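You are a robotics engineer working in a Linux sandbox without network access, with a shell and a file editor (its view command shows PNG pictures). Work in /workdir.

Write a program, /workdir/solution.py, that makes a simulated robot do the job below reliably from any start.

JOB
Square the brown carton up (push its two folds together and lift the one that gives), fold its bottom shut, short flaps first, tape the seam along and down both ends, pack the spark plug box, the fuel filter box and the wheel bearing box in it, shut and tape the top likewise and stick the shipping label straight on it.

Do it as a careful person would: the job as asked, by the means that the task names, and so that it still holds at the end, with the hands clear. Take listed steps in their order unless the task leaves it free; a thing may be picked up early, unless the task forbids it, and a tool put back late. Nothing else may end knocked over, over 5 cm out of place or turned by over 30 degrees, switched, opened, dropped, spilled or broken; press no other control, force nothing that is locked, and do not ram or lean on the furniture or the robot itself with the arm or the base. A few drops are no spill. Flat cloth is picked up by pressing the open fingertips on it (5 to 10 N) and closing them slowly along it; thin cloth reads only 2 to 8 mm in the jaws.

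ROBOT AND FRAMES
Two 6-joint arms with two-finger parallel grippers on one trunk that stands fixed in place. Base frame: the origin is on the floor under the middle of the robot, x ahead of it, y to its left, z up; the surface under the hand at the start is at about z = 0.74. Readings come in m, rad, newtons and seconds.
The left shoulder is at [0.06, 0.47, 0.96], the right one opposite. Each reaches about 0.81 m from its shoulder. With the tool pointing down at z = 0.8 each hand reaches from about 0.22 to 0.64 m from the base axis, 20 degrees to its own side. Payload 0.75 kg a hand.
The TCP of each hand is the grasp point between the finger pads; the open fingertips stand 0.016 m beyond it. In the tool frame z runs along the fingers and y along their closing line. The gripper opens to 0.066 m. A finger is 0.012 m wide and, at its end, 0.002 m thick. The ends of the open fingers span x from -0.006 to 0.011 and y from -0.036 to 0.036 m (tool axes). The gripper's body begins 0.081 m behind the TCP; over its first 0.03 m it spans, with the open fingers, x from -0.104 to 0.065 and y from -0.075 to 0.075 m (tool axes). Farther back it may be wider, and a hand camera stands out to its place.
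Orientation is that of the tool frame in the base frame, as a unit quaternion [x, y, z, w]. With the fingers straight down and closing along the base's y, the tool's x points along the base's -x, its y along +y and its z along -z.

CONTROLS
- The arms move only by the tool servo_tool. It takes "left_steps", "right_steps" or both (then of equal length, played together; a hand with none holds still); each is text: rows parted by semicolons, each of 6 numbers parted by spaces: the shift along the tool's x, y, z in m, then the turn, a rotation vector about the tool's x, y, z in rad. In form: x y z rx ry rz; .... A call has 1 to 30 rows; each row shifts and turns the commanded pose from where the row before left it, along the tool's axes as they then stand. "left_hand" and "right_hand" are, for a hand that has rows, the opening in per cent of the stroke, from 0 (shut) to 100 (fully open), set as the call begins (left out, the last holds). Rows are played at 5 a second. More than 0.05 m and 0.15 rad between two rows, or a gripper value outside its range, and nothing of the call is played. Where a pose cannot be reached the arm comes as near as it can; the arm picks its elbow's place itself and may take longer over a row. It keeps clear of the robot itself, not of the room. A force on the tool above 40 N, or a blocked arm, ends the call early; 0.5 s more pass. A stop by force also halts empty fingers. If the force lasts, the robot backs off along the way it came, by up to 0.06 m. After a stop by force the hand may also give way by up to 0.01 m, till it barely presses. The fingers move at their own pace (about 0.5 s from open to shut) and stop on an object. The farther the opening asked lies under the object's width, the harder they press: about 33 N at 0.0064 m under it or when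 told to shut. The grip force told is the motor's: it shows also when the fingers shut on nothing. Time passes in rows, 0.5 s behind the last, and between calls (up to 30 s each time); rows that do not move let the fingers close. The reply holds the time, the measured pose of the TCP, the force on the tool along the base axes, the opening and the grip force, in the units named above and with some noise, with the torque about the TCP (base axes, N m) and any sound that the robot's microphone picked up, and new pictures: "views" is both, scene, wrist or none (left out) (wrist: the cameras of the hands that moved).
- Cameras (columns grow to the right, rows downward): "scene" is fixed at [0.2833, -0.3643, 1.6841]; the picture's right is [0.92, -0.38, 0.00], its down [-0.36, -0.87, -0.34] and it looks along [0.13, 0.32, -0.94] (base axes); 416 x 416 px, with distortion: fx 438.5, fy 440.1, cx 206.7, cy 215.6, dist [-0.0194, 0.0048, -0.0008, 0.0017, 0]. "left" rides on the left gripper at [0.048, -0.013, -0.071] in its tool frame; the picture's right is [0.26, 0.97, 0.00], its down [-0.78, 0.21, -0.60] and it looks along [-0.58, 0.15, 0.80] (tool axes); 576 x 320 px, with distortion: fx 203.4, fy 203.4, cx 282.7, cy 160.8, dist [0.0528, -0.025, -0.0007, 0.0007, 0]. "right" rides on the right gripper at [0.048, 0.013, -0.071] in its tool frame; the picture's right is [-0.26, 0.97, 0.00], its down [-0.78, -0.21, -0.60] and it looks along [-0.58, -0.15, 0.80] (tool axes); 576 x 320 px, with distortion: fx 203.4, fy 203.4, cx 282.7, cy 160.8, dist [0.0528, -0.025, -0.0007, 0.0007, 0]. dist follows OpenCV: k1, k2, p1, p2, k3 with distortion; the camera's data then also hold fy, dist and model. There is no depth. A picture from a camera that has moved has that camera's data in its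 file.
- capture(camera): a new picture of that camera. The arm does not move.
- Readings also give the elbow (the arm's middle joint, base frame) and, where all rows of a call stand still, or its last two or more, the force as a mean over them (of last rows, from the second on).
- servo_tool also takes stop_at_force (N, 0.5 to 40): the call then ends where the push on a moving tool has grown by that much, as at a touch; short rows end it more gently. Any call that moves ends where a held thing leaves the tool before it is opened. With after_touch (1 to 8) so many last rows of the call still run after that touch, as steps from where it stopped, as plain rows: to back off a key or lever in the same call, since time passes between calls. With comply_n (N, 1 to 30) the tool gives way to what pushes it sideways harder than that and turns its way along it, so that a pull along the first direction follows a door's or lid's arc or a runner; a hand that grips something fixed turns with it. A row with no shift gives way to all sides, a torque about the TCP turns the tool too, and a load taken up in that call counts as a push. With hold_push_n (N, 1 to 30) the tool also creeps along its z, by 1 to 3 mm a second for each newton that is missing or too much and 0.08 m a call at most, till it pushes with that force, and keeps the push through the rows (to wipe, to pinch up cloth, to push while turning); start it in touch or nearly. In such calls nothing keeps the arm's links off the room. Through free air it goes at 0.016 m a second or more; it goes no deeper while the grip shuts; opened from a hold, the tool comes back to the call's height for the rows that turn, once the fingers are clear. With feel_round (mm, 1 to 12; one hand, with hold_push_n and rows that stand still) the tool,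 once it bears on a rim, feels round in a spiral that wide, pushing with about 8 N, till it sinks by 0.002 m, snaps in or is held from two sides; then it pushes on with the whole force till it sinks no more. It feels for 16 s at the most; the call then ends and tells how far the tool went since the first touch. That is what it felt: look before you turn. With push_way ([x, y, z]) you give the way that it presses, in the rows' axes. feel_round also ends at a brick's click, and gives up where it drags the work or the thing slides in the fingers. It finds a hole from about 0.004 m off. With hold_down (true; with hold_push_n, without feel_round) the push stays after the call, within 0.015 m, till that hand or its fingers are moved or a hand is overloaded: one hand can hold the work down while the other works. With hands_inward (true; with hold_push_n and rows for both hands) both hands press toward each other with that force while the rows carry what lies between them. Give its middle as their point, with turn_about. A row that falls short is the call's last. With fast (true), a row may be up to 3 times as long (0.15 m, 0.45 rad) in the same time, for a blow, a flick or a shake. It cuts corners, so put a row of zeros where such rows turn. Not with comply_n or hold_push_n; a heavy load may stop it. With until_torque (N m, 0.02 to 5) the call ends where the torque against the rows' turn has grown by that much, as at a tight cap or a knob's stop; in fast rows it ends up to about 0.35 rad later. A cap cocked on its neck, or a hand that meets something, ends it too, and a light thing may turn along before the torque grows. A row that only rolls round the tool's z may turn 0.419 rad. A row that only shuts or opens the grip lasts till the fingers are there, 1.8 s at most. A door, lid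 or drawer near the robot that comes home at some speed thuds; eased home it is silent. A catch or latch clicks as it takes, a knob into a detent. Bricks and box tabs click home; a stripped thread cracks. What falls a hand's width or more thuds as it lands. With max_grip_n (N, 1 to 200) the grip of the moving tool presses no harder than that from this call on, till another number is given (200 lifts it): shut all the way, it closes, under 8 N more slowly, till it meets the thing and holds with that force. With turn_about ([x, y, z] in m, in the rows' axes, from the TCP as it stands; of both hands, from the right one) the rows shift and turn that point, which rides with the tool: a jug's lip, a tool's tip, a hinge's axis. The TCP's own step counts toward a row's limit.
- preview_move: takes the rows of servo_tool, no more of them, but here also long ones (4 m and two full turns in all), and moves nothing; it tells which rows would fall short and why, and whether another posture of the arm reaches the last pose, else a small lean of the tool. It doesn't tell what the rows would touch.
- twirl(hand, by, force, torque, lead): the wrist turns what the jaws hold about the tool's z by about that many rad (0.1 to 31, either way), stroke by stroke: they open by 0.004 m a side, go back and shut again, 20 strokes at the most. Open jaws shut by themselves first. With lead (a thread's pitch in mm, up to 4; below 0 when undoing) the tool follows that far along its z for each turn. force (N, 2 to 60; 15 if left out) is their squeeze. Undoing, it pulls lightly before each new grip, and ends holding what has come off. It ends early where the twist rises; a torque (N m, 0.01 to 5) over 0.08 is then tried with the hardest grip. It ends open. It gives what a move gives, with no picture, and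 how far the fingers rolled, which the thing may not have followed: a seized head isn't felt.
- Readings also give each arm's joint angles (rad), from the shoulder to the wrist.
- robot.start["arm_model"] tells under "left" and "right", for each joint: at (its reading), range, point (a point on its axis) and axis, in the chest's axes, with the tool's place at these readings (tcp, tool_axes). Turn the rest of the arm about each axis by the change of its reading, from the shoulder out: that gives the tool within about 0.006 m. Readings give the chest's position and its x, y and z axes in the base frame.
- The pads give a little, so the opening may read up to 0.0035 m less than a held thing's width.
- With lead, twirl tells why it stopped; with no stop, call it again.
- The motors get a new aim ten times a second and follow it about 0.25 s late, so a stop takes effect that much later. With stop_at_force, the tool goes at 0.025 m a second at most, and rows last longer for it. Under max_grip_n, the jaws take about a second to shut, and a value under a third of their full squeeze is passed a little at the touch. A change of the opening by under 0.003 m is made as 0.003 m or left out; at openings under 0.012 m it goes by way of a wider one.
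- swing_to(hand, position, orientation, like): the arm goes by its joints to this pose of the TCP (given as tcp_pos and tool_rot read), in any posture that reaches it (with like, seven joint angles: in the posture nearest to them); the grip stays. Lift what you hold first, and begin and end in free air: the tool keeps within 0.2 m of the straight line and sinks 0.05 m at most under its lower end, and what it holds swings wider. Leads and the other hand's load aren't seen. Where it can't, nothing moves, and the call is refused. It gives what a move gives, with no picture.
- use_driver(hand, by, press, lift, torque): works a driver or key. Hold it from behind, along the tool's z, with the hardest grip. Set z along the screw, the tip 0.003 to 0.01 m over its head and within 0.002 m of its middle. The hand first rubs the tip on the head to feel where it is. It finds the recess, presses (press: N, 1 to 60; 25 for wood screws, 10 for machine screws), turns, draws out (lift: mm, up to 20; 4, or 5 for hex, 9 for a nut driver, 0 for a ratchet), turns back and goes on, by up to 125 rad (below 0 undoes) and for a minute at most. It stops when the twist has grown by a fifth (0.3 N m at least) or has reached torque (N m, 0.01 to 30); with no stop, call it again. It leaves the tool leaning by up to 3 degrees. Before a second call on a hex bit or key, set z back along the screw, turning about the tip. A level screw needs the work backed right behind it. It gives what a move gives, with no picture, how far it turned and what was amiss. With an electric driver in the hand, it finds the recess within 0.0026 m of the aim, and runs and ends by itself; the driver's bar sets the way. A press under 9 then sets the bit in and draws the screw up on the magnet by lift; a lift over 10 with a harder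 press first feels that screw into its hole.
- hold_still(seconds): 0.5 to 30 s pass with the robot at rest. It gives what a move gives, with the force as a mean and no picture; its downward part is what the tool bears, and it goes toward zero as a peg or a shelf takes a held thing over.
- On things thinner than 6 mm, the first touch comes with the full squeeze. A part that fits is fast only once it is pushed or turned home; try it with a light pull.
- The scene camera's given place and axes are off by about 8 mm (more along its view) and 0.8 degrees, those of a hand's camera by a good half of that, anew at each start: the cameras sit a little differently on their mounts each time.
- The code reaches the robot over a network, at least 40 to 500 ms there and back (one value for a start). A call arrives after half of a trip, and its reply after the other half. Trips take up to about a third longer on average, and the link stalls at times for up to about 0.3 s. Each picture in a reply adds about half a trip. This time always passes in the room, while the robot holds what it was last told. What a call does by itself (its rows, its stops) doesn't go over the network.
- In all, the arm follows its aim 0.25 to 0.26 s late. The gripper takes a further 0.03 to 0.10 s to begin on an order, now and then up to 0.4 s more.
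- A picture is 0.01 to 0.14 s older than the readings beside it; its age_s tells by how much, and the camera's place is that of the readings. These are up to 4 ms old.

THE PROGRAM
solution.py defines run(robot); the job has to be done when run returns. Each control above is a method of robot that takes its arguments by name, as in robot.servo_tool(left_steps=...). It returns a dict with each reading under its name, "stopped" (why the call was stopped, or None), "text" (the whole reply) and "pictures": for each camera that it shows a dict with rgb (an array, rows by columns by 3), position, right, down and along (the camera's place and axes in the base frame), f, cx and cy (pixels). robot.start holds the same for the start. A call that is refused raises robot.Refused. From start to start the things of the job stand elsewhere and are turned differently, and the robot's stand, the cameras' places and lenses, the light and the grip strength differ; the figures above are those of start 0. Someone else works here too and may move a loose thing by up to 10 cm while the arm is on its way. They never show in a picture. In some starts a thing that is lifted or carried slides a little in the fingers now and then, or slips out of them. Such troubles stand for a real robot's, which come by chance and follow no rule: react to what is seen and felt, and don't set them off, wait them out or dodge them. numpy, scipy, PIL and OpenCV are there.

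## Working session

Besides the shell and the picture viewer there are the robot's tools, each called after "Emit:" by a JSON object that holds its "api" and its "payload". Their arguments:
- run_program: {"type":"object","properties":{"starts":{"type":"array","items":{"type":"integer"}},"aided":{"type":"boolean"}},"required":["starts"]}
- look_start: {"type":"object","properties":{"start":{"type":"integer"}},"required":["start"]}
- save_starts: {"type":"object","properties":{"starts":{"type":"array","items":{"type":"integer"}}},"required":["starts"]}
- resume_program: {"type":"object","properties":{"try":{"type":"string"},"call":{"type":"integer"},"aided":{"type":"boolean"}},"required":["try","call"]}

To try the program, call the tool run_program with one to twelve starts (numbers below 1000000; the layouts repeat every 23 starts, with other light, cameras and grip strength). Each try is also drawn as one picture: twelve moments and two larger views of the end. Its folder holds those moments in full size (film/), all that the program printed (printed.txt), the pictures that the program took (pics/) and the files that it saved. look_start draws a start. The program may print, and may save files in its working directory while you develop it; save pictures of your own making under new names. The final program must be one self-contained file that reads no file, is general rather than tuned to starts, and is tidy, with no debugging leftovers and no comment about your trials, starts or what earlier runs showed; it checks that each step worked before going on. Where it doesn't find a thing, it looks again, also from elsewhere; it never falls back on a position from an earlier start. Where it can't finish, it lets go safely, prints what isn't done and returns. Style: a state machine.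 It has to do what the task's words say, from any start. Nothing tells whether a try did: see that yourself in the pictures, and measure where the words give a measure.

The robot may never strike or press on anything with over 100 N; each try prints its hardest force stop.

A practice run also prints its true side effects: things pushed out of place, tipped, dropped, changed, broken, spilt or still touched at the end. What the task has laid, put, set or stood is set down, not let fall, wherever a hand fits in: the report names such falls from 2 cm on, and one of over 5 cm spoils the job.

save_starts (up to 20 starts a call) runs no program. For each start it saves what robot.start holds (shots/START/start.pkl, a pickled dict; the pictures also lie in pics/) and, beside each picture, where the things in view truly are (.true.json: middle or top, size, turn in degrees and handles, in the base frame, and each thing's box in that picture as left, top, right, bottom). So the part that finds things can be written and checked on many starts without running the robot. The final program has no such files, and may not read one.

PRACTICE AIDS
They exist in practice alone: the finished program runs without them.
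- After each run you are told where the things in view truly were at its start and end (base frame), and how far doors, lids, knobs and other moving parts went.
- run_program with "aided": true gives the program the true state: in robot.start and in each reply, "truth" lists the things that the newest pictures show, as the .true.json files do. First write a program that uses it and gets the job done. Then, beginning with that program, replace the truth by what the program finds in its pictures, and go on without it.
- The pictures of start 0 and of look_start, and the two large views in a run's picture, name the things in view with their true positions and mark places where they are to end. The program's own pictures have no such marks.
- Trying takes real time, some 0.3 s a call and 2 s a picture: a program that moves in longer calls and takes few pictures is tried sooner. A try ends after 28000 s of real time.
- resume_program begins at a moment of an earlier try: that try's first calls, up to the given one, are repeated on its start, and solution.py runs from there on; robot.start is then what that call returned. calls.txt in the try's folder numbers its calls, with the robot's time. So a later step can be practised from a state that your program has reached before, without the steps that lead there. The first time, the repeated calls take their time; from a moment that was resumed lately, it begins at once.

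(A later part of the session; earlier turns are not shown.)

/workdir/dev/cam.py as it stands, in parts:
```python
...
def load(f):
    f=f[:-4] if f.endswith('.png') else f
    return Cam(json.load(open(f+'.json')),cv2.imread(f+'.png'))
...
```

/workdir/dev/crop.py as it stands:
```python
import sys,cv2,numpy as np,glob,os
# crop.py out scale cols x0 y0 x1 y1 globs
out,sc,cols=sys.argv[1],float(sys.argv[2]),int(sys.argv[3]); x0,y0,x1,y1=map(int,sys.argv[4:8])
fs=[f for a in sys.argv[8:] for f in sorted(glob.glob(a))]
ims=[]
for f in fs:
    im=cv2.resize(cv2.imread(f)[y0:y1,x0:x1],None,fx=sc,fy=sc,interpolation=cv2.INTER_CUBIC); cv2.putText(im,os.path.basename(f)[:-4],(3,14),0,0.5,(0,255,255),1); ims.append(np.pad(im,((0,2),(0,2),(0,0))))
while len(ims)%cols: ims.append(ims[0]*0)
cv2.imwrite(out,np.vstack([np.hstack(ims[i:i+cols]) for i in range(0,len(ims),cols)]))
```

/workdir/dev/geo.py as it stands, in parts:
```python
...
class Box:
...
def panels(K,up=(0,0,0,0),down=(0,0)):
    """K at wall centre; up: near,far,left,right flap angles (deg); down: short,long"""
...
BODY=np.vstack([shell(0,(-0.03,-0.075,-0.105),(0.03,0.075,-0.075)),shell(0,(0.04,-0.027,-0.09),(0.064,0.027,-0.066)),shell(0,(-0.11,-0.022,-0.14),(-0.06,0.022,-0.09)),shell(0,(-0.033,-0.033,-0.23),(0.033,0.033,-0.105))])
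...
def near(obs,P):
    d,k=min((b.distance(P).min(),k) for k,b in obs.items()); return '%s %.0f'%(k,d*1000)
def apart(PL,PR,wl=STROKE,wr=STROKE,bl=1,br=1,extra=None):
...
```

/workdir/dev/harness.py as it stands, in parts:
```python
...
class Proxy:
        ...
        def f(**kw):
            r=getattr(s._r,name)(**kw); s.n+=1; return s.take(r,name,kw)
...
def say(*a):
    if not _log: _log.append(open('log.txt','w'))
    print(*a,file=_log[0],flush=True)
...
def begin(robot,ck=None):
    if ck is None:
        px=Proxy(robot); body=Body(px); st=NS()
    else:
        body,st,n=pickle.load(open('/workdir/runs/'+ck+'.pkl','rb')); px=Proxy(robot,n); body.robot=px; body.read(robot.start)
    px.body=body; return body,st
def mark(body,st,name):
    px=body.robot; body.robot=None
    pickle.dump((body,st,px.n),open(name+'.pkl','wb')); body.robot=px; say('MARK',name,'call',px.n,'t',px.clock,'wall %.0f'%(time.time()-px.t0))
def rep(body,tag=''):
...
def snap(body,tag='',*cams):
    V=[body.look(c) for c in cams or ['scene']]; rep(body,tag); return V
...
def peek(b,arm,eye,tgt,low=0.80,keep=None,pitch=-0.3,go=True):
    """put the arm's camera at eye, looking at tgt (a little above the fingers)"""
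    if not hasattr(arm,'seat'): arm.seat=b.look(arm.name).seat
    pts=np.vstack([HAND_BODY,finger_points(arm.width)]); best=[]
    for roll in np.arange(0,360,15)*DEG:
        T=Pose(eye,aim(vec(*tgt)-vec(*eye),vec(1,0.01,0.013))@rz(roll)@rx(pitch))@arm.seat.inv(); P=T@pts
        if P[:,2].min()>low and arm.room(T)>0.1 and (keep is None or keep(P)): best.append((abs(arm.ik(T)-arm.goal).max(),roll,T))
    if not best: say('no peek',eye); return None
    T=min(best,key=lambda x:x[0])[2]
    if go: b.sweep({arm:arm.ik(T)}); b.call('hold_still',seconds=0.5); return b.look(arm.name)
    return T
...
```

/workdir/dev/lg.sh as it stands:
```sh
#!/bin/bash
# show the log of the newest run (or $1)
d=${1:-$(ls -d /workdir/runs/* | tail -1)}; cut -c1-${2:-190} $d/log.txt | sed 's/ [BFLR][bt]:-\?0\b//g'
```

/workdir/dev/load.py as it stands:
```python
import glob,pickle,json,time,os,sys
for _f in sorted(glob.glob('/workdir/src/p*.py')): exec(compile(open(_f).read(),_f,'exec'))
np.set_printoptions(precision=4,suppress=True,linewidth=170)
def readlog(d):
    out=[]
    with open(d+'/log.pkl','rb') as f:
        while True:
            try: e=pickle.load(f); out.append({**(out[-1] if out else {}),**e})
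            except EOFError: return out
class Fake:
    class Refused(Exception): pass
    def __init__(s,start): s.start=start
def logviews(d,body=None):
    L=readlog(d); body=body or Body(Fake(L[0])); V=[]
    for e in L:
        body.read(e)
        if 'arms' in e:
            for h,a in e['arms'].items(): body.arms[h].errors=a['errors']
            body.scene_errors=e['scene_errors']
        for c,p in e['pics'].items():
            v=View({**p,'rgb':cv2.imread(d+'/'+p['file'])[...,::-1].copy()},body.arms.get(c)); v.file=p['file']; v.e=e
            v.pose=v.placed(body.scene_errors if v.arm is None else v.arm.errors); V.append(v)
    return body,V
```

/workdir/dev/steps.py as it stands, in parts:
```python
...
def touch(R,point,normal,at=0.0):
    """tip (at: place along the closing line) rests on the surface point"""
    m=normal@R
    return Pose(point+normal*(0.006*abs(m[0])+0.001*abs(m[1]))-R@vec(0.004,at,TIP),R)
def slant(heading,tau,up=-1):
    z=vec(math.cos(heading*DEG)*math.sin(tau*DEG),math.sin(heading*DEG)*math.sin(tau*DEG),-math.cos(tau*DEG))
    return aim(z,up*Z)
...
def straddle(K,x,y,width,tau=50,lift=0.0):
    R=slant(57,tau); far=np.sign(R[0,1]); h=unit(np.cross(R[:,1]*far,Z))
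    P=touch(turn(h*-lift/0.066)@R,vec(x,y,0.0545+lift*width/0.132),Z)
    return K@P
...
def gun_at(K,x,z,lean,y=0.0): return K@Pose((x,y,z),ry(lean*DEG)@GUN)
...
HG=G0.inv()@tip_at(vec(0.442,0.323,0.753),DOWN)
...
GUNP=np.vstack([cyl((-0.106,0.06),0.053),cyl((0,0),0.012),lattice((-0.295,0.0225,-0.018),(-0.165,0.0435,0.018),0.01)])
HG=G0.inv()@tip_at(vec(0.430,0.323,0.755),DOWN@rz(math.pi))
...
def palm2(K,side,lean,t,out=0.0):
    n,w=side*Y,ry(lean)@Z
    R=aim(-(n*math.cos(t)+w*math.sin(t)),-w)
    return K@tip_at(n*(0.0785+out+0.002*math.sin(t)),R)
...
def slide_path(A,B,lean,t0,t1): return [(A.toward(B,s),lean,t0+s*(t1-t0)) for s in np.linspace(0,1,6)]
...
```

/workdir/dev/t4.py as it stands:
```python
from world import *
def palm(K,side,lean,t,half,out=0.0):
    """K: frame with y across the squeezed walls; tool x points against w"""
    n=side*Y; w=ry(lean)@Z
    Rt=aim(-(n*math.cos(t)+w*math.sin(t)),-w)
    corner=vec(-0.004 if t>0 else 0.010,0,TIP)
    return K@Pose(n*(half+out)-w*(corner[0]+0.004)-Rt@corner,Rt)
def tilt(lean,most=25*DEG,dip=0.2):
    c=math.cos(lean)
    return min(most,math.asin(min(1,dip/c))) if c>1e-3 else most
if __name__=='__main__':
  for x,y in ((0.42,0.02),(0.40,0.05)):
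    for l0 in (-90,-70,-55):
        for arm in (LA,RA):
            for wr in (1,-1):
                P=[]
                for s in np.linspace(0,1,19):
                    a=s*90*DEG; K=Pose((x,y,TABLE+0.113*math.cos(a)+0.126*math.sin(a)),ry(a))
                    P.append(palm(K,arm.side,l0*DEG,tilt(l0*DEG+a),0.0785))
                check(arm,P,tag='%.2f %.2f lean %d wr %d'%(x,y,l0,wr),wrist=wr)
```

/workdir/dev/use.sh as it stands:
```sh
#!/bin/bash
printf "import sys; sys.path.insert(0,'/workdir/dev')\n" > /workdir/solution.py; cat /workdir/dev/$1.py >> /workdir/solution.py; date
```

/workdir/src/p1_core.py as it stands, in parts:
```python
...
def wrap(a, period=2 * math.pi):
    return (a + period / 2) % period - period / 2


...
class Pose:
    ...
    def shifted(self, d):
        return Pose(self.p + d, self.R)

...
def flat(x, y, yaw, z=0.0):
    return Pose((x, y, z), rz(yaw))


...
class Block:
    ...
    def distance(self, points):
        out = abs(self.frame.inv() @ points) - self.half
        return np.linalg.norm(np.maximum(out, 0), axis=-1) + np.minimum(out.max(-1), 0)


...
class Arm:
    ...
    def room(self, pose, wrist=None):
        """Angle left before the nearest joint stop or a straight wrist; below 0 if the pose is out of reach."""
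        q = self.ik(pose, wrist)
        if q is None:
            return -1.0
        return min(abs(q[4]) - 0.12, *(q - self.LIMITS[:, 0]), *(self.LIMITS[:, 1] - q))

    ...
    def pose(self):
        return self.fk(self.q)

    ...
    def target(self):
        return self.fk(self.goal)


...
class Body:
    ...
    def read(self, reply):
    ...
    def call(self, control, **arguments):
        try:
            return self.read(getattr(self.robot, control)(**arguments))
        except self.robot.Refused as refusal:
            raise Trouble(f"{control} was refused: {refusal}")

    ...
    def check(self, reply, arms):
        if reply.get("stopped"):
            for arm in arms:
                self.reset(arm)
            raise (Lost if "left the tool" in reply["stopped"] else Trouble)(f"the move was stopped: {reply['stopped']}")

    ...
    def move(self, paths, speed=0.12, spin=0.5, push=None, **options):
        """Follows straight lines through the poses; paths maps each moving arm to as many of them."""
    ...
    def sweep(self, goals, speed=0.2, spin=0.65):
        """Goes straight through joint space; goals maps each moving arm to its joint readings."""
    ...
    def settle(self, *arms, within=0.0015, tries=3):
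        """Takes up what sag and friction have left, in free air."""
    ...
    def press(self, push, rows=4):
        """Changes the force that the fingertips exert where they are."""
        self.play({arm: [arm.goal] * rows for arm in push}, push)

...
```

View /workdir/v/a.png

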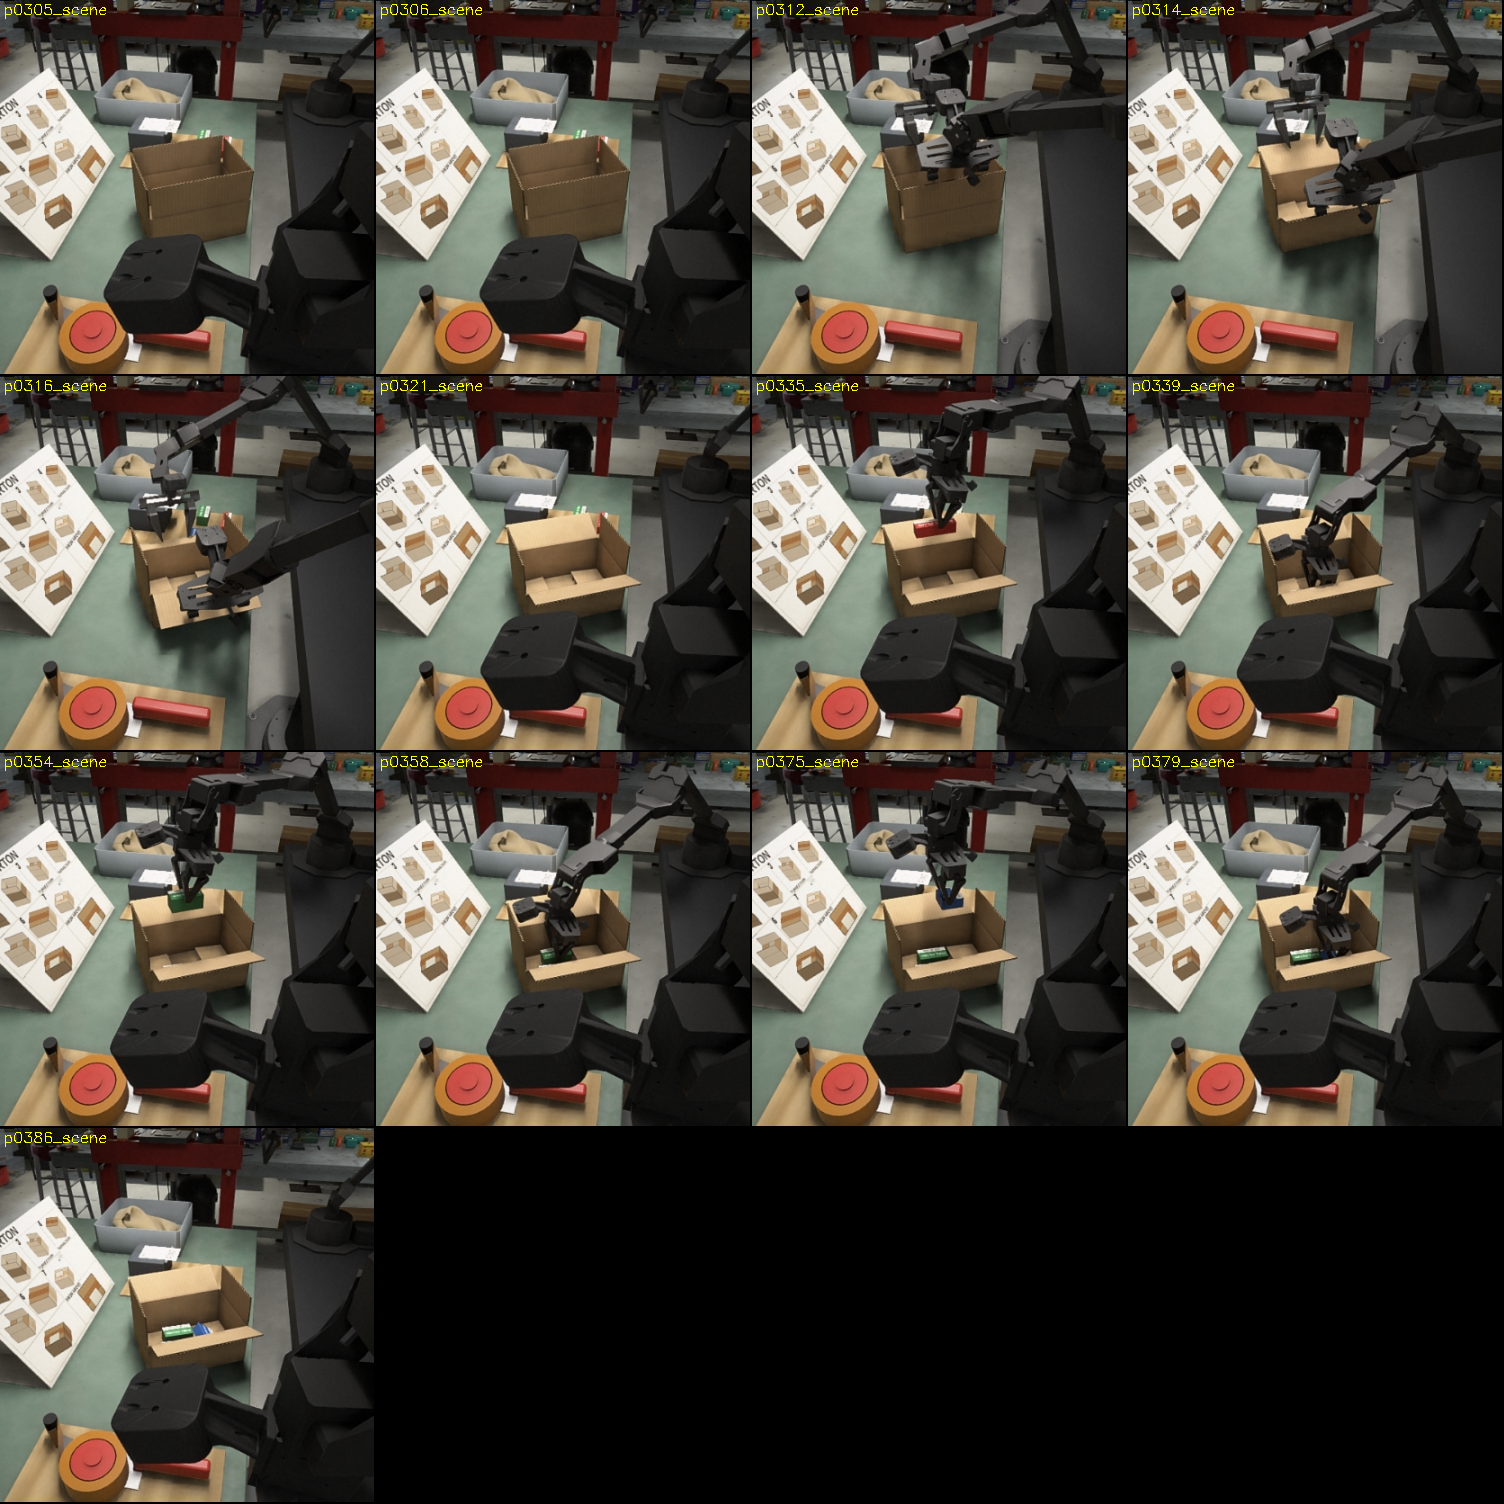

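```bash
cd /workdir; for r in 040 041 045 046 047 051; do echo == $r; dev/lg.sh runs/${r}_start20 230 | sed 's/ F\[[^]]*\]//g; s/ w66//g' | grep -v MARK | cut -c1-170; done
```

```text
== 040
88  l e[3, 4, 0] r e[2, -5, -2] |  Bw:45 Lw:135 Rw:135 C[0.468, -0.019, 0.82] y-90 t46
89 a 120 45 l e[-1, -1, 0] r e[-1, 2, 0] |  Bw:60 Lw:120 Rw:120 C[0.454, 0.008, 0.819] y-90 t45
90 a 105 50 l e[0, 1, 0] r e[0, 1, 4] |  Bw:76 Lw:104 Rw:104 C[0.44, 0.05, 0.823] y-89 t48
91 a 95 58 l e[0, 1, 0] r e[0, -1, 0] |  Bw:87 Lw:93 Rw:93 C[0.431, 0.086, 0.831] y-90 t55
92 a 88 70 l e[1, 1, 4] r e[2, -2, 0] |  Bw:94 Lw:86 Rw:86 C[0.432, 0.107, 0.844] y-90 t68
93 a 84 81 l e[2, 0, 6] r e[2, -4, -1] |  Bw:95 Lw:85 Rw:85 C[0.433, 0.109, 0.85] y-90 t78
95 off l e[0, -1, 2] r e[-2, 0, 0] |  Bw:106 Lw:74 Rw:74 C[0.433, 0.116, 0.849] y-90 t74
98 rest l e[0, -2, 0] r e[2, 0, -2] |  C[0.433, 0.116, 0.849] y-90 t74
Traceback (most recent call last):
  File "/workdir/dev/harness.py", line 48, in run
    try: f(robot)
         ~^^^^^^^
  File "solution.py", line 23, in run
    T=b.robot.fresh; c0=vec(*T['brown carton']['centre']); c1=vec(*T['brown carton back wall']['centre']); yaw=(T['brown carton']['yaw']+90)*DEG; say(c0,c1,yaw)
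                                                                   ~^^^^^^^^^^^^^^^^^^^^^^^^^^
KeyError: 'brown carton back wall'

== 041
99  l e[0, -1, 0] r e[1, -1, -1] |  C[0.433, 0.116, 0.849] y-90 t74
(np.float64(0.025125812922024596), 'blue')
103 touch l e[1, 1, -1] r e[1, -1, 0] |  Bw:95 Lw:85 Rw:85 C[0.434, 0.095, 0.853] y-90 t85
105 squeezed l e[-1, -3, -1] r e[0, 2, 0] |  Bw:90 Lw:90 Rw:90 C[0.432, 0.094, 0.853] y87 t90
107 s 0.5 l e[-2, -2, -3] r e[-1, 3, 2] |  Bw:88 Lw:92 Rw:92 C[0.416, 0.105, 0.923] y180 t90
108 s 1.0 l e[-2, -3, -1] r e[-1, 2, 0] |  Bw:89 Lw:91 Rw:91 C[0.416, 0.104, 0.882] y-180 t89
109 turned l e[-2, -3, -1] r e[-1, 2, 0] |  Bw:89 Lw:91 Rw:91 C[0.416, 0.104, 0.882] y-180 t89
110 down l e[-1, -3, 0] r e[-1, 2, 1] |  Bw:89 Lw:91 Rw:91 C[0.416, 0.104, 0.866] y-180 t89
113 off l e[0, -1, 0] r e[0, 0, 1] |  Bw:90 Lw:90 Rw:90 C[0.419, 0.104, 0.866] y-180 t90
117 rest l e[1, -2, 0] r e[0, -1, -1] |  C[0.419, 0.104, 0.866] y-180 t90
== 045
107 s 0.5 l e[-2, -3, -1] r e[-1, 3, 4] |  Bw:88 Lw:92 C[0.411, 0.114, 0.924] y-180 t89
108 s 1.0 l e[0, 0, -3] r e[-4, 4, 3] |  Bw:92 Lw:88 C[0.381, 0.109, 0.88] y-154 t88
109 down l e[-1, -1, -1] r e[-3, 3, 3] |  Bw:90 Lw:90 C[0.379, 0.107, 0.866] y-154 t88
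112 off l e[0, 0, 0] r e[1, 1, 1] |  Bw:90 Lw:90 Rw:90 C[0.382, 0.107, 0.866] y-155 t90
116 rest l e[1, -1, 0] r e[1, 0, -1] |  C[0.382, 0.107, 0.866] y-155 t90
[0.4145 0.0374 0.866 ] 25.0
121 beside l e[0, -1, -1] r e[1, 0, -1] |  Bw:90 Lw:90 Rw:90 C[0.382, 0.106, 0.866] y-155 t90
122 (-0.008, 0.063, 0.004, 42, 20) l e[0, 0, -2] r e[-1, 1, 0] |  Bw:90 Lb:11 Lw:90 Rb:10 Rw:90 C[0.381, 0.106, 0.866] y-154 t90
123 (0.018, 0.058, 0.004, 36, 12) l e[1, 3, -4] r e[1, 1, -2] |  Bb:-2 Bw:82 Fb:-1 Lb:27 Lw:98 Rb:22 Rw:98 C[0.372, 0.101, 0.866] y-151 t90
124 (0.04, 0.046, 0.002, 28, 3) l e[5, 5, -2] w65 r e[-2, 1, 0] w65 |  Bb:-2 Bw:85 Fb:-2 Lb:43 Lw:95 Rb:42 Rw:95 C[0.371, 0.101, 0.866] y-149 t90
125 (0.05, 0.032, 0.0, 25, 0) l e[4, 3, -2] r e[-1, 3, 2] |  Bb:-2 Bw:87 Fb:-2 Lb:60 Lw:93 Rb:57 Rw:93 C[0.372, 0.102, 0.866] y-148 t90
126 (0.05, 0.026, 0.036, 25, 0) l e[1, 2, 1] r e[5, -1, 3] |  Bb:-2 Bw:86 Fb:-2 Lb:64 Lw:94 Rb:61 Rw:94 C[0.397, 0.109, 0.866] y-166 t90
127 (0.044, 0.0, 0.04, 25, 0) l e[-2, -1, -2] r e[10, 0, 15] |  Bb:-3 Bw:88 Fb:-2 Lb:92 Lw:92 Rb:74 Rw:92 C[0.4, 0.11, 0.866] y-166 t90
128 stuck l e[-2, -1, -2] r e[10, 0, 15] |  Bb:-3 Bw:88 Fb:-2 Lb:94 Lw:92 Rb:74 Rw:92 C[0.4, 0.11, 0.866] y-166 t90
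== 046
122 beside l e[-1, 0, 1] r e[1, 1, -1] |  Bw:91 Lw:89 Rw:89 C[0.382, 0.107, 0.866] y-155 t90
127 60 l e[2, 4, 1] r e[-2, 2, 2] |  Bw:89 Lb:56 Lw:91 Rb:59 Rw:91 C[0.376, 0.104, 0.866] y-151 t90
129 both 0.015 l e[-1, 1, 1] r e[2, 0, 0] |  Bw:90 Ft:5 Lb:59 Lw:90 Rb:62 Rw:90 C[0.37, 0.114, 0.866] y-149 t90
131 both -0.015 l e[-2, 2, 0] r e[0, 1, 1] |  Bt:7 Bw:89 Lb:60 Lw:91 Rb:60 Rw:91 C[0.374, 0.103, 0.868] y-150 t91
133 own 0.008 l e[-1, 0, 1] r e[1, 1, 2] |  Bt:4 Bw:92 Lb:59 Lw:88 Rb:59 Rw:88 C[0.374, 0.102, 0.866] y-146 t90
135 own 0.008 l e[-3, -2, 2] r e[-1, 2, 3] |  Bb:-1 Bt:2 Bw:94 Fb:-1 Lb:58 Lw:86 Rb:59 Rw:86 C[0.372, 0.1, 0.866] y-144 t90
137 own -0.008 l e[-3, 2, -1] r e[5, 0, 1] |  Bb:-1 Bt:2 Bw:91 Fb:-1 Lb:60 Lw:89 Rb:61 Rw:89 C[0.372, 0.1, 0.866] y-145 t90
139 own -0.008 l e[-3, 2, -1] r e[5, -1, 1] |  Bb:-1 Bt:1 Bw:87 Fb:-1 Lb:60 Lw:93 Rb:61 Rw:93 C[0.371, 0.099, 0.866] y-148 t90
141 off l e[-1, 1, 1] r e[2, 0, 1] |  Bb:-1 Bt:1 Bw:87 Fb:-1 Lb:33 Lw:93 Rb:33 Rw:93 C[0.371, 0.099, 0.866] y-149 t90
== 047
129 lifted l e[-1, 1, 1] r e[2, 1, 1] |  Bw:89 Lb:27 Lw:91 Rb:28 Rw:91 C[0.376, 0.104, 0.866] y-151 t90
[0.4132 0.0368 0.866 ] 29.000000000000004
131 68 l e[1, 3, 3] r e[3, 2, 1] |  Bw:92 Lb:64 Lw:88 Rb:68 Rw:88 C[0.378, 0.105, 0.866] y-151 t90
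133 92 l e[-2, 1, 0] r e[1, 0, 1] |  Bt:1 Bw:92 Lb:90 Lw:88 Rb:92 Rw:88 C[0.379, 0.105, 0.866] y-151 t90
135 125 l e[-3, 0, 1] r e[2, 1, 5] |  Bt:1 Bw:91 Ft:1 Lb:129 Lw:89 Rw:89 C[0.377, 0.105, 0.866] y-151 t90
  #137 stopped in row 1 (right hand): the held thing left the tool; the commanded pose is now the measured one
Traceback (most recent call last):
  File "/workdir/dev/harness.py", line 48, in run
    try: f(robot)
         ~^^^^^^^
  File "solution.py", line 26, in run
    b.play({a:[a.goal]*7 for a in P},left_hand=w/STROKE*100,right_hand=w/STROKE*100,max_grip_n=15)
    ~~~~~~^^^^^^^^^^^^^^^^^^^^^^^^^^^^^^^^^^^^^^^^^^^^^^^^^^^^^^^^^^^^^^^^^^^^^^^^^^^^^^^^^^^^^^^^
  File "/workdir/src/p1_core.py", line 386, in play
    self.check(self.call("servo_tool", views="none", **texts, **options), joints)
    ~~~~~~~~~~^^^^^^^^^^^^^^^^^^^^^^^^^^^^^^^^^^^^^^^^^^^^^^^^^^^^^^^^^^^^^^^^^^^
  File "/workdir/src/p1_core.py", line 363, in check
    raise (Lost if "left the tool" in reply["stopped"] else Trouble)(f"the move was stopped: {reply['stopped']}")
load.Lost: the move was stopped: stopped in row 1 (right hand): the held thing left the tool; the commanded pose is now the measured one

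== 051
  #137 stopped in row 1 (left hand): the held thing left the tool; the commanded pose is now the measured one
  #138 stopped in row 1 (right hand): the held thing left the tool; the commanded pose is now the measured one
141 pinched l e[-3, -2, 0] w9 r e[1, 0, 0] w10 |  Bt:1 Bw:96 Ft:1 Lb:169 Lw:84 Rb:164 Rw:84 C[0.373, 0.107, 0.866] y-147 t90
142 open l e[-3, -3, 0] r e[0, 0, 0] |  Bt:1 Bw:93 Ft:1 Lb:129 Lw:87 Rb:126 Rw:87 C[0.372, 0.106, 0.866] y-147 t90
143 out l e[0, -1, -5] r e[0, 0, -3] |  Bt:1 Bw:93 Ft:1 Lb:110 Lw:87 Rb:111 Rw:87 C[0.369, 0.105, 0.866] y-146 t90
146 out l e[0, 0, -1] r e[-1, -1, 1] |  Bt:1 Bw:93 Ft:1 Lb:110 Lw:87 Rb:111 Rw:87 C[0.369, 0.105, 0.866] y-146 t90
[0.4119 0.0413 0.866 ] 33.99999999999999
151 (0, 12) l e[0, 0, -1] w0 r e[-1, -1, -5] w0 |  Bb:9 Bt:1 Bw:93 Fb:11 Ft:1 Lb:110 Lw:87 Rb:110 Rw:87 C[0.369, 0.105, 0.866] y-146 t90
152 (25, 40) l e[0, 1, -2] w0 r e[5, -5, -1] w0 |  Bb:31 Bt:2 Bw:93 Fb:36 Ft:1 Lb:110 Lw:87 Rb:110 Rw:87 C[0.37, 0.104, 0.866] y-146 t90
153 (55, 70) l e[0, 0, -1] w0 r e[5, -5, 0] w0 |  Bb:63 Bt:3 Bw:93 Fb:64 Lb:110 Lw:87 Rb:109 Rw:87 C[0.371, 0.103, 0.866] y-146 t90
154 (80, 90) l e[0, 0, -1] w0 r e[3, -3, 1] w0 |  Bb:85 Bt:3 Bw:93 Fb:84 Lb:110 Lw:87 Rb:109 Rw:87 C[0.371, 0.103, 0.866] y-146 t90
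155 shut l e[0, 0, -1] w0 r e[3, -3, 1] w0 |  Bb:85 Bt:3 Bw:93 Fb:85 Lb:109 Lw:87 Rb:109 Rw:87 C[0.371, 0.103, 0.866] y-146 t90
157 straddle l e[0, -1, -1] w0 r e[4, -3, 2] |  Bb:82 Bw:92 Fb:86 Ft:4 Lb:101 Lw:88 Rb:97 Rw:88 C[0.367, 0.108, 0.866] y-146 t90
162 held l e[-1, 0, -2] r e[2, -3, 1] |  Bb:83 Bw:93 Fb:86 Ft:3 Lb:101 Lw:87 Rb:97 C[0.368, 0.108, 0.866] y-146 t90
```

```bash
cd /workdir; cat >> dev/steps.py <<'E'
def fold_short(K,side,a,r,tau=25):
    a*=DEG; way=vec(-side*math.sin(a),0,math.cos(a)); n=vec(side*math.cos(a),0,math.sin(a))
    R=aim(vec(0,-side*math.sin(tau*DEG),-math.cos(tau*DEG)),side*Y)
    gap=0.00175+(0.075-r)*max(0,math.tan(19*DEG-a))+0.002*abs(math.cos(a))+0.003*math.sin(a)
    return K@Pose(vec(side*0.1115,0,0.0465)+r*way+gap*n-R@vec(0.004,0,TIP),R),K.R@(-n*0.22/r)
def fold_long(K,side,a,r,x=0.03):
    a*=DEG; way=vec(0,-side*math.sin(a),math.cos(a)); n=vec(0,side*math.cos(a),math.sin(a))
    return K@touch(slant(-100 if side>0 else 57,50),vec(x,side*0.077,0.0505)+r*way+0.00175*n,n),K.R@(-n*0.25/0.058)
SA=[(0,0.06),(15,0.06),(30,0.06),(45,0.058),(60,0.055),(75,0.052),(90,0.05),(105,0.047),(120,0.044),(135,0.042),(146,0.04),(156,0.04)]
E
cat > dev/t28.py <<'E'
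from steps import *
H=Pose((0,0,0.007))@HG
plate=Box(Pose((0,0,0.806)),(0.17,0.7,0.027))
for cx,cy,hd in ((0.416,0,27),(0.416,0,34),(0.43,0.0,34),(0.43,0.02,34),(0.42,0.02,40)):
    K=flat(cx,cy,hd*DEG,0.7923); o=[]
    for lean in (-50,-45,-40,-35):
        G=gun_at(K,-0.127,0.004,lean); o.append('%d: hand %.0f gun %.0f room %.0f'%(lean,1000*plate.distance(G@H@BODY).min(),1000*plate.distance(G@GUNP).min(),LA.room(G@H,-1)/DEG))
    G=gun_at(K,0.127,0.004,72); print(cx,cy,hd,*o,'| far %.0f'%(LA.room(G@H,-1)/DEG),(G@vec(-0.295,0.022,0)).round(2),'hold %.0f'%(RA.room(straddle(K,0.03,0,0.066))/DEG))
K=flat(0.418,0,34*DEG,0.7923)
for a,r in SA:
    P={s:fold_short(K,s,a,r)[0] for s in (1,-1)}; O=panels(K,(a,a,-62,-62))
    print(a,[(near(O,P[r.side]@BODY),round(r.room(P[r.side])/DEG)) for r in (LA,RA)],'apart %.0f'%(1000*apart(P[1],P[-1],0,0)))
for a,r in ((-85,0.09),(-80,0.06),(-40,0.06),(0,0.058),(50,0.056),(90,0.056)):
    P={s:fold_long(K,s,a,r)[0] for s in (1,-1)}
    print(a,[(round(r.room(P[r.side])/DEG),(r.ik(P[r.side])/DEG).round()) for r in (LA,RA)],'apart %.0f'%(1000*apart(P[1],P[-1],0,0)))
for arm in (LA,RA): check(arm,[fold_long(K,arm.side,a,r)[0] for a,r in ((-85,0.09),(-80,0.06))],0)
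E
python3 dev/t28.py
```

```text
0.416 0 27 -50: hand -17 gun -27 room 27 -45: hand 0 gun -23 room 29 -40: hand 16 gun -18 room 32 -35: hand 32 gun -13 room 34 | far 7 [0.77 0.18 0.91] hold 28
0.416 0 34 -50: hand -17 gun -17 room 22 -45: hand 0 gun -13 room 24 -40: hand 16 gun -8 room 27 -35: hand 32 gun -4 room 29 | far 15 [0.75 0.22 0.91] hold 28
0.43 0.0 34 -50: hand -17 gun -4 room 22 -45: hand 0 gun -2 room 24 -40: hand 16 gun 3 room 27 -35: hand 32 gun 8 room 29 | far 13 [0.76 0.22 0.91] hold 27
0.43 0.02 34 -50: hand -17 gun -4 room 24 -45: hand 0 gun -2 room 27 -40: hand 16 gun 3 room 29 -35: hand 32 gun 8 room 32 | far 13 [0.76 0.24 0.91] hold 24
0.42 0.02 40 -50: hand -17 gun 3 room 19 -45: hand 0 gun 5 room 22 -40: hand 16 gun 8 room 25 -35: hand 32 gun 13 room 27 | far 20 [0.73 0.28 0.91] hold 23
0 [('farF 37', 32), ('nearF 37', 47)] apart 92
15 [('farF 38', 33), ('nearF 38', 43)] apart 55
30 [('farF 40', 34), ('nearF 40', 40)] apart 26
45 [('farF 41', 34), ('nearF 41', 37)] apart 15
60 [('farF 43', 33), ('nearF 43', 35)] apart 15
75 [('farF 47', 32), ('nearF 47', 33)] apart 15
90 [('leftF 37', 31), ('rightF 37', 32)] apart 16
105 [('leftF 26', 30), ('rightF 26', 31)] apart 15
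120 [('leftF 140', 39), ('rightF 140', -57)] apart 1
135 [('leftF 52', 33), ('rightF 52', 27)] apart 3
146 [('leftF 29', 31), ('rightF 29', 28)] apart 3
156 [('leftF 14', 29), ('rightF 14', 29)] apart 15
-85 [(19, array([  37.,   12.,  136.,  122.,   26., -144.])), (26, array([  21.,   44.,   75.,   59.,   57., -103.]))] apart 326
-80 [(17, array([  38.,   15.,  130.,  118.,   24., -139.])), (27, array([  24.,   43.,   77.,   60.,   54., -102.]))] apart 266
-40 [(13, array([  39.,   11.,  126.,   99.,   20., -118.])), (31, array([ 26.,  39.,  77.,  58.,  55., -96.]))] apart 234
0 [(12, array([ 41.,  14., 116.,  83.,  19., -99.])), (33, array([ 31.,  37.,  77.,  57.,  53., -91.]))] apart 157
50 [(11, array([ 43.,  23., 106.,  80.,  18., -95.])), (32, array([ 36.,  38.,  78.,  59.,  47., -91.]))] apart 64
90 [(10, array([  43.,   29.,  103.,   91.,   17., -106.])), (28, array([ 38.,  42.,  79.,  63.,  44., -95.]))] apart 34
 left room 17 jump 6 [  37.   12.  130.  118.   24. -144.] [  38.   15.  136.  122.   26. -139.] {}
 right room 26 jump 3 [  21.   43.   75.   59.   54. -103.] [  24.   44.   77.   60.   57. -102.] {}
```

```bash
cd /workdir; sed -i 's/max(0,math.tan(19\*DEG-a))/math.tan(max(0,19*DEG-a))/; s/slant(-100 if side>0 else 57,50),vec(x,side\*0.077,0.0505)/slant(-100,40) if side>0 else slant(57,50),vec(x,side*0.077,0.0505)/' dev/steps.py; cat > dev/e34.py <<'E'
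from harness import *
from steps import *
def where(b,z=0.7923):
    t=b.robot.fresh['brown carton']; yaw=wrap(t['yaw']*DEG-0.4,math.pi)+0.4
    return flat(*t['centre'][:2],yaw,z)@Pose((0.003,-0.077,0))
@guarded
def run(robot):
    b,st=begin(robot,'065_start20/packed'); L,R=b.left,b.right; P=(L,R); snap(b); K=where(b); say(K.p,K.yaw/DEG)
    def go(f,ks,speed=0.04,load=1): b.move({a:[f(K,a.side,*k)[0] for k in ks] for a in P},speed=speed,push={a:[load*f(K,a.side,*k)[1] for k in ks] for a in P})
    S=lambda a:fold_short(K,a.side,-8,0.06)[0]
    b.sweep({a:a.ik(S(a).shifted(0.06*Z+0.06*a.side*K.R[:,1]),1) for a in P})
    b.move({a:[S(a).shifted(0.045*Z),S(a)] for a in P},speed=0.08,left_hand=0,right_hand=0); b.settle(*P); snap(b,'beside')
    for ks in (SA[:5],SA[5:8],SA[8:]):
        go(fold_short,ks); snap(b,str(ks[-1]))
        if max(abs(a.pose.p-a.target.p).max() for a in P)>0.011: mark(b,st,'stuck'); return
    b.call('hold_still',seconds=2.5); rep(b)
    go(fold_short,[(120,0.04),(90,0.04),(55,0.05)],0.05,0); b.move({a:a.target.shifted(0.04*Z) for a in P}); snap(b,'short'); mark(b,st,'short')
    S=lambda a:fold_long(K,a.side,-85,0.095)[0]
    b.move({a:[S(a).shifted(0.075*Z),S(a)] for a in P},speed=0.1); b.settle(*P); snap(b,'under')
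    go(fold_long,[(-78,0.06)],load=0.3)
    for A in ((-60,-40,-20,0),(20,40,60),(75,88)):
        go(fold_long,[(x,0.057) for x in A]); snap(b,str(A))
        if max(abs(a.pose.p-a.target.p).max() for a in P)>0.012: return
    b.call('hold_still',seconds=2)
    go(fold_long,[(65,0.057),(40,0.057),(15,0.06),(-10,0.07)],0.06,0); snap(b,'released'); mark(b,st,'released')
    K=where(b); say(K.p,K.yaw/DEG); A=K.shifted(0.025*Z); B=flat(0.425,0.015,42*DEG,A.p[2]); T=40*DEG
    def follow(S,F,speed=0.08,out=0):
        b.move({a:[palm2(k,a.side,l,t,out) for k,l,t in S] for a in P},speed=speed,spin=0.45,push={a:[-a.side*F*k.R[:,1] for k,l,t in S] for a in P})
    b.move({a:palm2(A,a.side,0,T,0.025).shifted(0.06*Z) for a in P},left_hand=100,right_hand=100)
    follow([(A,0,T)],0,out=0.02); b.settle(*P); follow([(A,0,T)],0,0.03); b.press({a:-a.side*7*A.R[:,1] for a in P})
    follow(slide_path(A,B,0,T,T)[1:],7,0.05); snap(b,'steered'); follow([(B,0,T)],0); follow([(B,0,T)],0,out=0.025)
    b.move({a:a.target.shifted(0.07*Z) for a in P},left_hand=0,right_hand=0); snap(b,'off'); K=st.K=where(b); say(K.p,K.yaw/DEG); mark(b,st,'steered')
    go(fold_long,[(0,0.057)],0.08,0); b.settle(*P)
    for A in ((20,40,60),(75,90)): go(fold_long,[(x,0.056) for x in A])
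    snap(b,'shut'); mark(b,st,'shut')
E
dev/use.sh e34;  sed -i 's/^for cx,cy,hd in .*/for cx,cy,hd in ((0.425,0.015,42),(0.41,0.0,45)):/; s/^K=flat(0.418,0,34/K=flat(0.425,0.015,42/' dev/t28.py; python3 dev/t28.py | cut -c1-200 | sed -n '1,2p;11,30p'
```

```text
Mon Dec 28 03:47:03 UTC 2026
0.425 0.015 42 -50: hand -17 gun 14 room 17 -45: hand 0 gun 16 room 20 -40: hand 16 gun 19 room 22 -35: hand 32 gun 23 room 25 | far 21 [0.72 0.28 0.91] hold 22
0.41 0.0 45 -50: hand -17 gun 9 room 11 -45: hand 0 gun 11 room 14 -40: hand 16 gun 13 room 17 -35: hand 32 gun 18 room 20 | far 25 [0.69 0.28 0.91] hold 25
120 [('leftF 17', 30), ('rightF 17', 26)] apart 16
135 [('leftF 10', 29), ('rightF 10', 27)] apart 16
146 [('leftF 6', 29), ('rightF 6', 28)] apart 25
156 [('leftF 2', 28), ('rightF 2', 29)] apart 35
-85 [(2, array([  44.,    8.,  135.,   98.,    9., -109.])), (14, array([ 23.,  56.,  51.,  53.,  68., -95.]))] apart 309
-80 [(2, array([ 44.,  11., 128.,  81.,   9., -91.])), (16, array([ 26.,  54.,  56.,  54.,  65., -95.]))] apart 250
-40 [(6, array([ 44.,   8., 123.,  42.,  13., -52.])), (20, array([ 27.,  50.,  56.,  53.,  66., -91.]))] apart 219
0 [(11, array([ 45.,  12., 113.,  29.,  18., -38.])), (24, array([ 31.,  46.,  59.,  53.,  63., -88.]))] apart 143
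50 [(11, array([ 45.,  22., 103.,  27.,  18., -36.])), (24, array([ 36.,  46.,  64.,  54.,  57., -89.]))] apart 50
90 [(9, array([ 45.,  27., 100.,  32.,  15., -41.])), (21, array([ 38.,  49.,  65.,  57.,  53., -92.]))] apart 21
 left room 2 jump 18 [  44.    8.  128.   81.    9. -109.] [ 44.  11. 135.  98.   9. -91.] {}
 right room 14 jump 5 [ 23.  54.  51.  53.  65. -95.] [ 26.  56.  56.  54.  68. -95.] {}
```

Emit:
{"api": "resume_program", "payload": {"try": "065_start20", "call": 386, "aided": true}}

```text
start 20: the program ran to its end; ended at 644 s after 3 calls; force stops 0; side effects: pk carton left top is still touched; picture: runs/066_start20/film.png
truly, at the start (base frame, m): brown carton middle [0.465, 0.105, 0.742], turned -90.0 degrees; spark plug box middle [0.355, -0.325, 0.759], turned -90.0 degrees; brown carton inside top [0.42, 0.105, 0.818], turned -90.0 degrees; fuel filter box middle [0.43, -0.35, 0.763], turned -90.0 degrees; wheel bearing box middle [0.435, -0.24, 0.758], turned -90.0 degrees; shipping label middle [0.56, -0.315, 0.821], turned -90.0 degrees; spares board middle [0.48, -0.295, 0.743], turned -90.0 degrees; label feeder middle [0.586, -0.315, 0.783], turned -90.0 degrees; brown carton left bottom flap middle [0.38, 0.14, 0.748], turned to 0.0 degrees (shut 90.0, open 0.0); brown carton front bottom flap middle [0.376, 0.105, 0.742], turned to 0.0 degrees (shut 90.0, open 0.0); brown carton left wall middle [0.465, 0.14, 0.748], turned to 2.0 degrees (shut 90.0, open 0.0); brown carton back bottom flap middle [0.376, -0.045, 0.751], turned to 0.0 degrees (shut 90.0, open 0.0); brown carton back wall middle [0.465, -0.045, 0.751], turned to 178.0 degrees (shut 90.0, open 0.0); brown carton right bottom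 flap middle [0.38, -0.08, 0.744], turned to -0.0 degrees (shut 90.0, open 0.0); brown carton left top flap middle [0.55, 0.14, 0.748], turned to 0.0 degrees (shut 90.0, open 0.0); brown carton front top flap middle [0.554, 0.105, 0.742], turned to 0.0 degrees (shut 90.0, open 0.0)
truly, at the end (base frame, m): brown carton middle [0.382, 0.066, 0.792], turned 27.0 degrees; spark plug box middle [0.436, 0.02, 0.76], turned 26.0 degrees; brown carton inside top [0.417, -0.003, 0.748], turned 27.0 degrees; fuel filter box middle [0.449, -0.017, 0.763], turned 27.0 degrees; wheel bearing box middle [0.381, -0.018, 0.772], turned -63.0 degrees; brown carton right top flap middle [0.52, 0.05, 0.877], turned to 0.1 degrees (shut 90.0, open 0.0); brown carton left top flap middle [0.323, -0.051, 0.877], turned to 3.7 degrees (shut 90.0, open 0.0); brown carton right wall middle [0.52, 0.05, 0.792], turned to 87.5 degrees (shut 90.0, open 0.0); brown carton left wall middle [0.321, -0.052, 0.792], turned to 87.5 degrees (shut 90.0, open 0.0); brown carton back top flap middle [0.473, -0.099, 0.859], turned to -64.5 degrees (shut 90.0, open 0.0); brown carton right bottom flap middle [0.487, 0.031, 0.746], turned to 90.0 degrees (shut 90.0, open 0.0); brown carton front top flap middle [0.367, 0.097, 0.859], turned to -64.6 degrees (shut 90.0, open 0.0); brown carton left bottom flap middle [0.354, -0.033, 0.746], turned to 90.0 degrees (shut 90.0, open 0.0); brown carton back wall middle [0.458, -0.068, 0.792], turned to 92.5 degrees (shut 90.0, open 0.0); brown carton back bottom flap middle [0.441, -0.034, 0.742], turned to 90.3 degrees (shut 90.0, open 0.0); brown carton front bottom flap middle [0.4, 0.032, 0.742], turned to 90.4 degrees (shut 90.0, open 0.0)
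truly, parts that move: brown carton left bottom flap turns from 90 (shut) to 0 (open) degrees: 0 at the start, 0 to 90 on the way, 90 at the end; brown carton front bottom flap turns from 90 (shut) to 0 (open) degrees: 0 at the start, 0 to 90.4 on the way, 90.4 at the end; brown carton left wall turns from 90 (shut) to 0 (open) degrees: 2 at the start, 2 to 87.5 on the way, 87.5 at the end; brown carton back bottom flap turns from 90 (shut) to 0 (open) degrees: 0 at the start, 0 to 90.3 on the way, 90.3 at the end; brown carton back wall turns from 90 (shut) to 0 (open) degrees: 178 at the start, 92.5 to 178 on the way, 92.5 at the end; brown carton right bottom flap turns from 90 (shut) to 0 (open) degrees: -0 at the start, -0 to 93.2 on the way, 90 at the end; brown carton left top flap turns from 90 (shut) to 0 (open) degrees: 0 at the start, 0 to 4.5 on the way, 3.7 at the end; brown carton front top flap turns from 90 (shut) to 0 (open) degrees: 0 at the start, -114.7 to 1.2 on the way, -64.6 at the end
```

```bash
cd /workdir; sed -i 's/| sed .*/| sed -E '"'"'s\/ [BFLR][bt]:-?0\\b\/\/g; s\/ w(66|0)\\b\/\/g'"'"'/' dev/lg.sh; dev/lg.sh "" 200; d=$(ls -d runs/* | tail -1); python3 dev/crop.py v/a.png 1.3 5 90 40 330 300 "$d/p0*_scene.png"
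```

```text
387  l e[-4, -2, 1] F[0, 1, 1] r e[3, 0, 5] F[7, -1, 2] w57 |  C[0.382, 0.066, 0.792] y27 t90
[ 0.4196 -0.0012  0.7923] 27.000000000000007
Traceback (most recent call last):
  File "/workdir/dev/harness.py", line 48, in run
    try: f(robot)
         ~^^^^^^^
  File "solution.py", line 13, in run
    b.move({a:[S(a).shifted(0.045*Z),S(a)] for a in P},speed=0.08,left_hand=0,right_hand=0); b.settle(*P); snap(b,'beside')
                                                                                             ~~~~~~~~^^^^
  File "/workdir/src/p1_core.py", line 433, in settle
    raise Trouble("a hand is held up by something")
load.Trouble: a hand is held up by something
```

View /workdir/v/a.png

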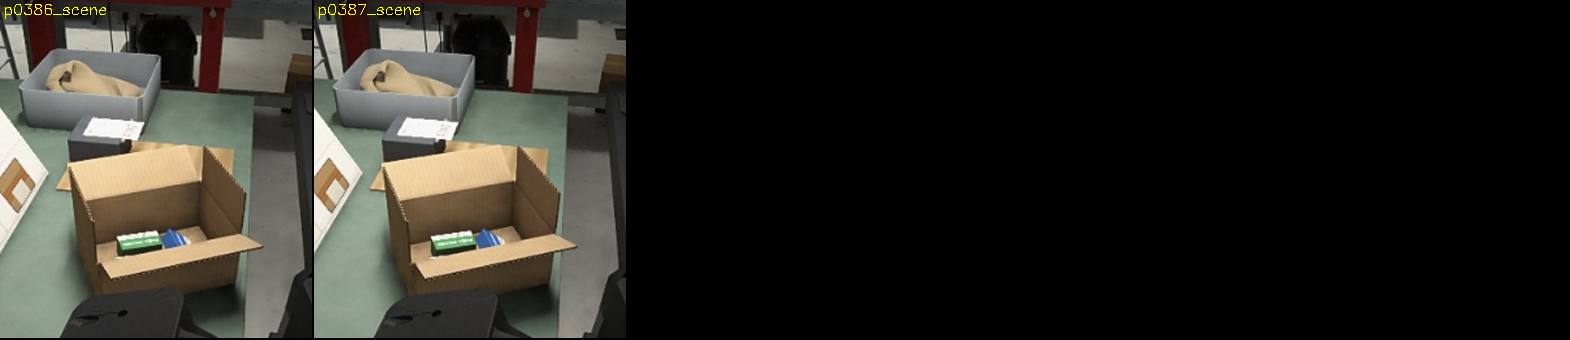

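```bash
cd /workdir; python3 - <<'E'
import sys; sys.path.insert(0,'dev')
from steps import *
L=readlog('runs/066_start20'); b,st,n=pickle.load(open('runs/065_start20/packed.pkl','rb'))
K=flat(0.4196,-0.0012,27*DEG,0.7923)
print(b.right.drift/DEG,b.left.drift/DEG)
for e in L[1:]:
    b.read(e)
    for h,a in b.arms.items(): print(e['n'],h,(K.inv()@(a.pose@(TIP*Z))).round(4),(K.inv()@(a.fk(e['arms'][h]['goal'])@(TIP*Z))).round(4),a.width,a.force,((a.q-e['arms'][h]['goal'])/DEG).round(1))
E
```

```text
[-0.1469  0.7483 -0.9968  0.1635  0.1941  0.1507] [-0.0726 -0.1718  0.1413 -0.2702  0.1448 -0.2335]
387 left [0.1069 0.5368 0.2474] [0.1115 0.5365 0.2469] 0.0656 [-0.5  0.7  0.9] [ 0.9 -0.9  0.5 -0.7  0.5  1.1]
387 right [-0.3582 -0.4001  0.2526] [-0.3605 -0.3987  0.248 ] 0.0568 [ 7.4 -0.7  2.5] [ 0.   0.3 -1.   0.1  0.4  0. ]
388 left [0.1314 0.0564 0.1672] [0.1307 0.0563 0.1661] 0.0656 [-11.6   9.   -2.7] [ 0.1  0.1 -0.5 -0.6  0.4  0.3]
388 right [-0.1273 -0.0562  0.1682] [-0.1307 -0.0564  0.1661] 0.0568 [-6.8 -6.9 -1. ] [-0.   0.3 -0.8 -0.1  0.1  0.5]
389 left [ 0.1308 -0.0054  0.1072] [ 0.1307 -0.0037  0.1061] 0.0 [ 3.2 -2.1  6. ] [ 0.1  0.5 -1.1 -0.3  0.7  0. ]
389 right [-0.1195  0.0057  0.1243] [-0.1307  0.0036  0.1061] 0.0275 [ 4.7 -1.9 18.7] [-0.4 -1.1 -1.6  0.5 -0.1 -0.4]
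```

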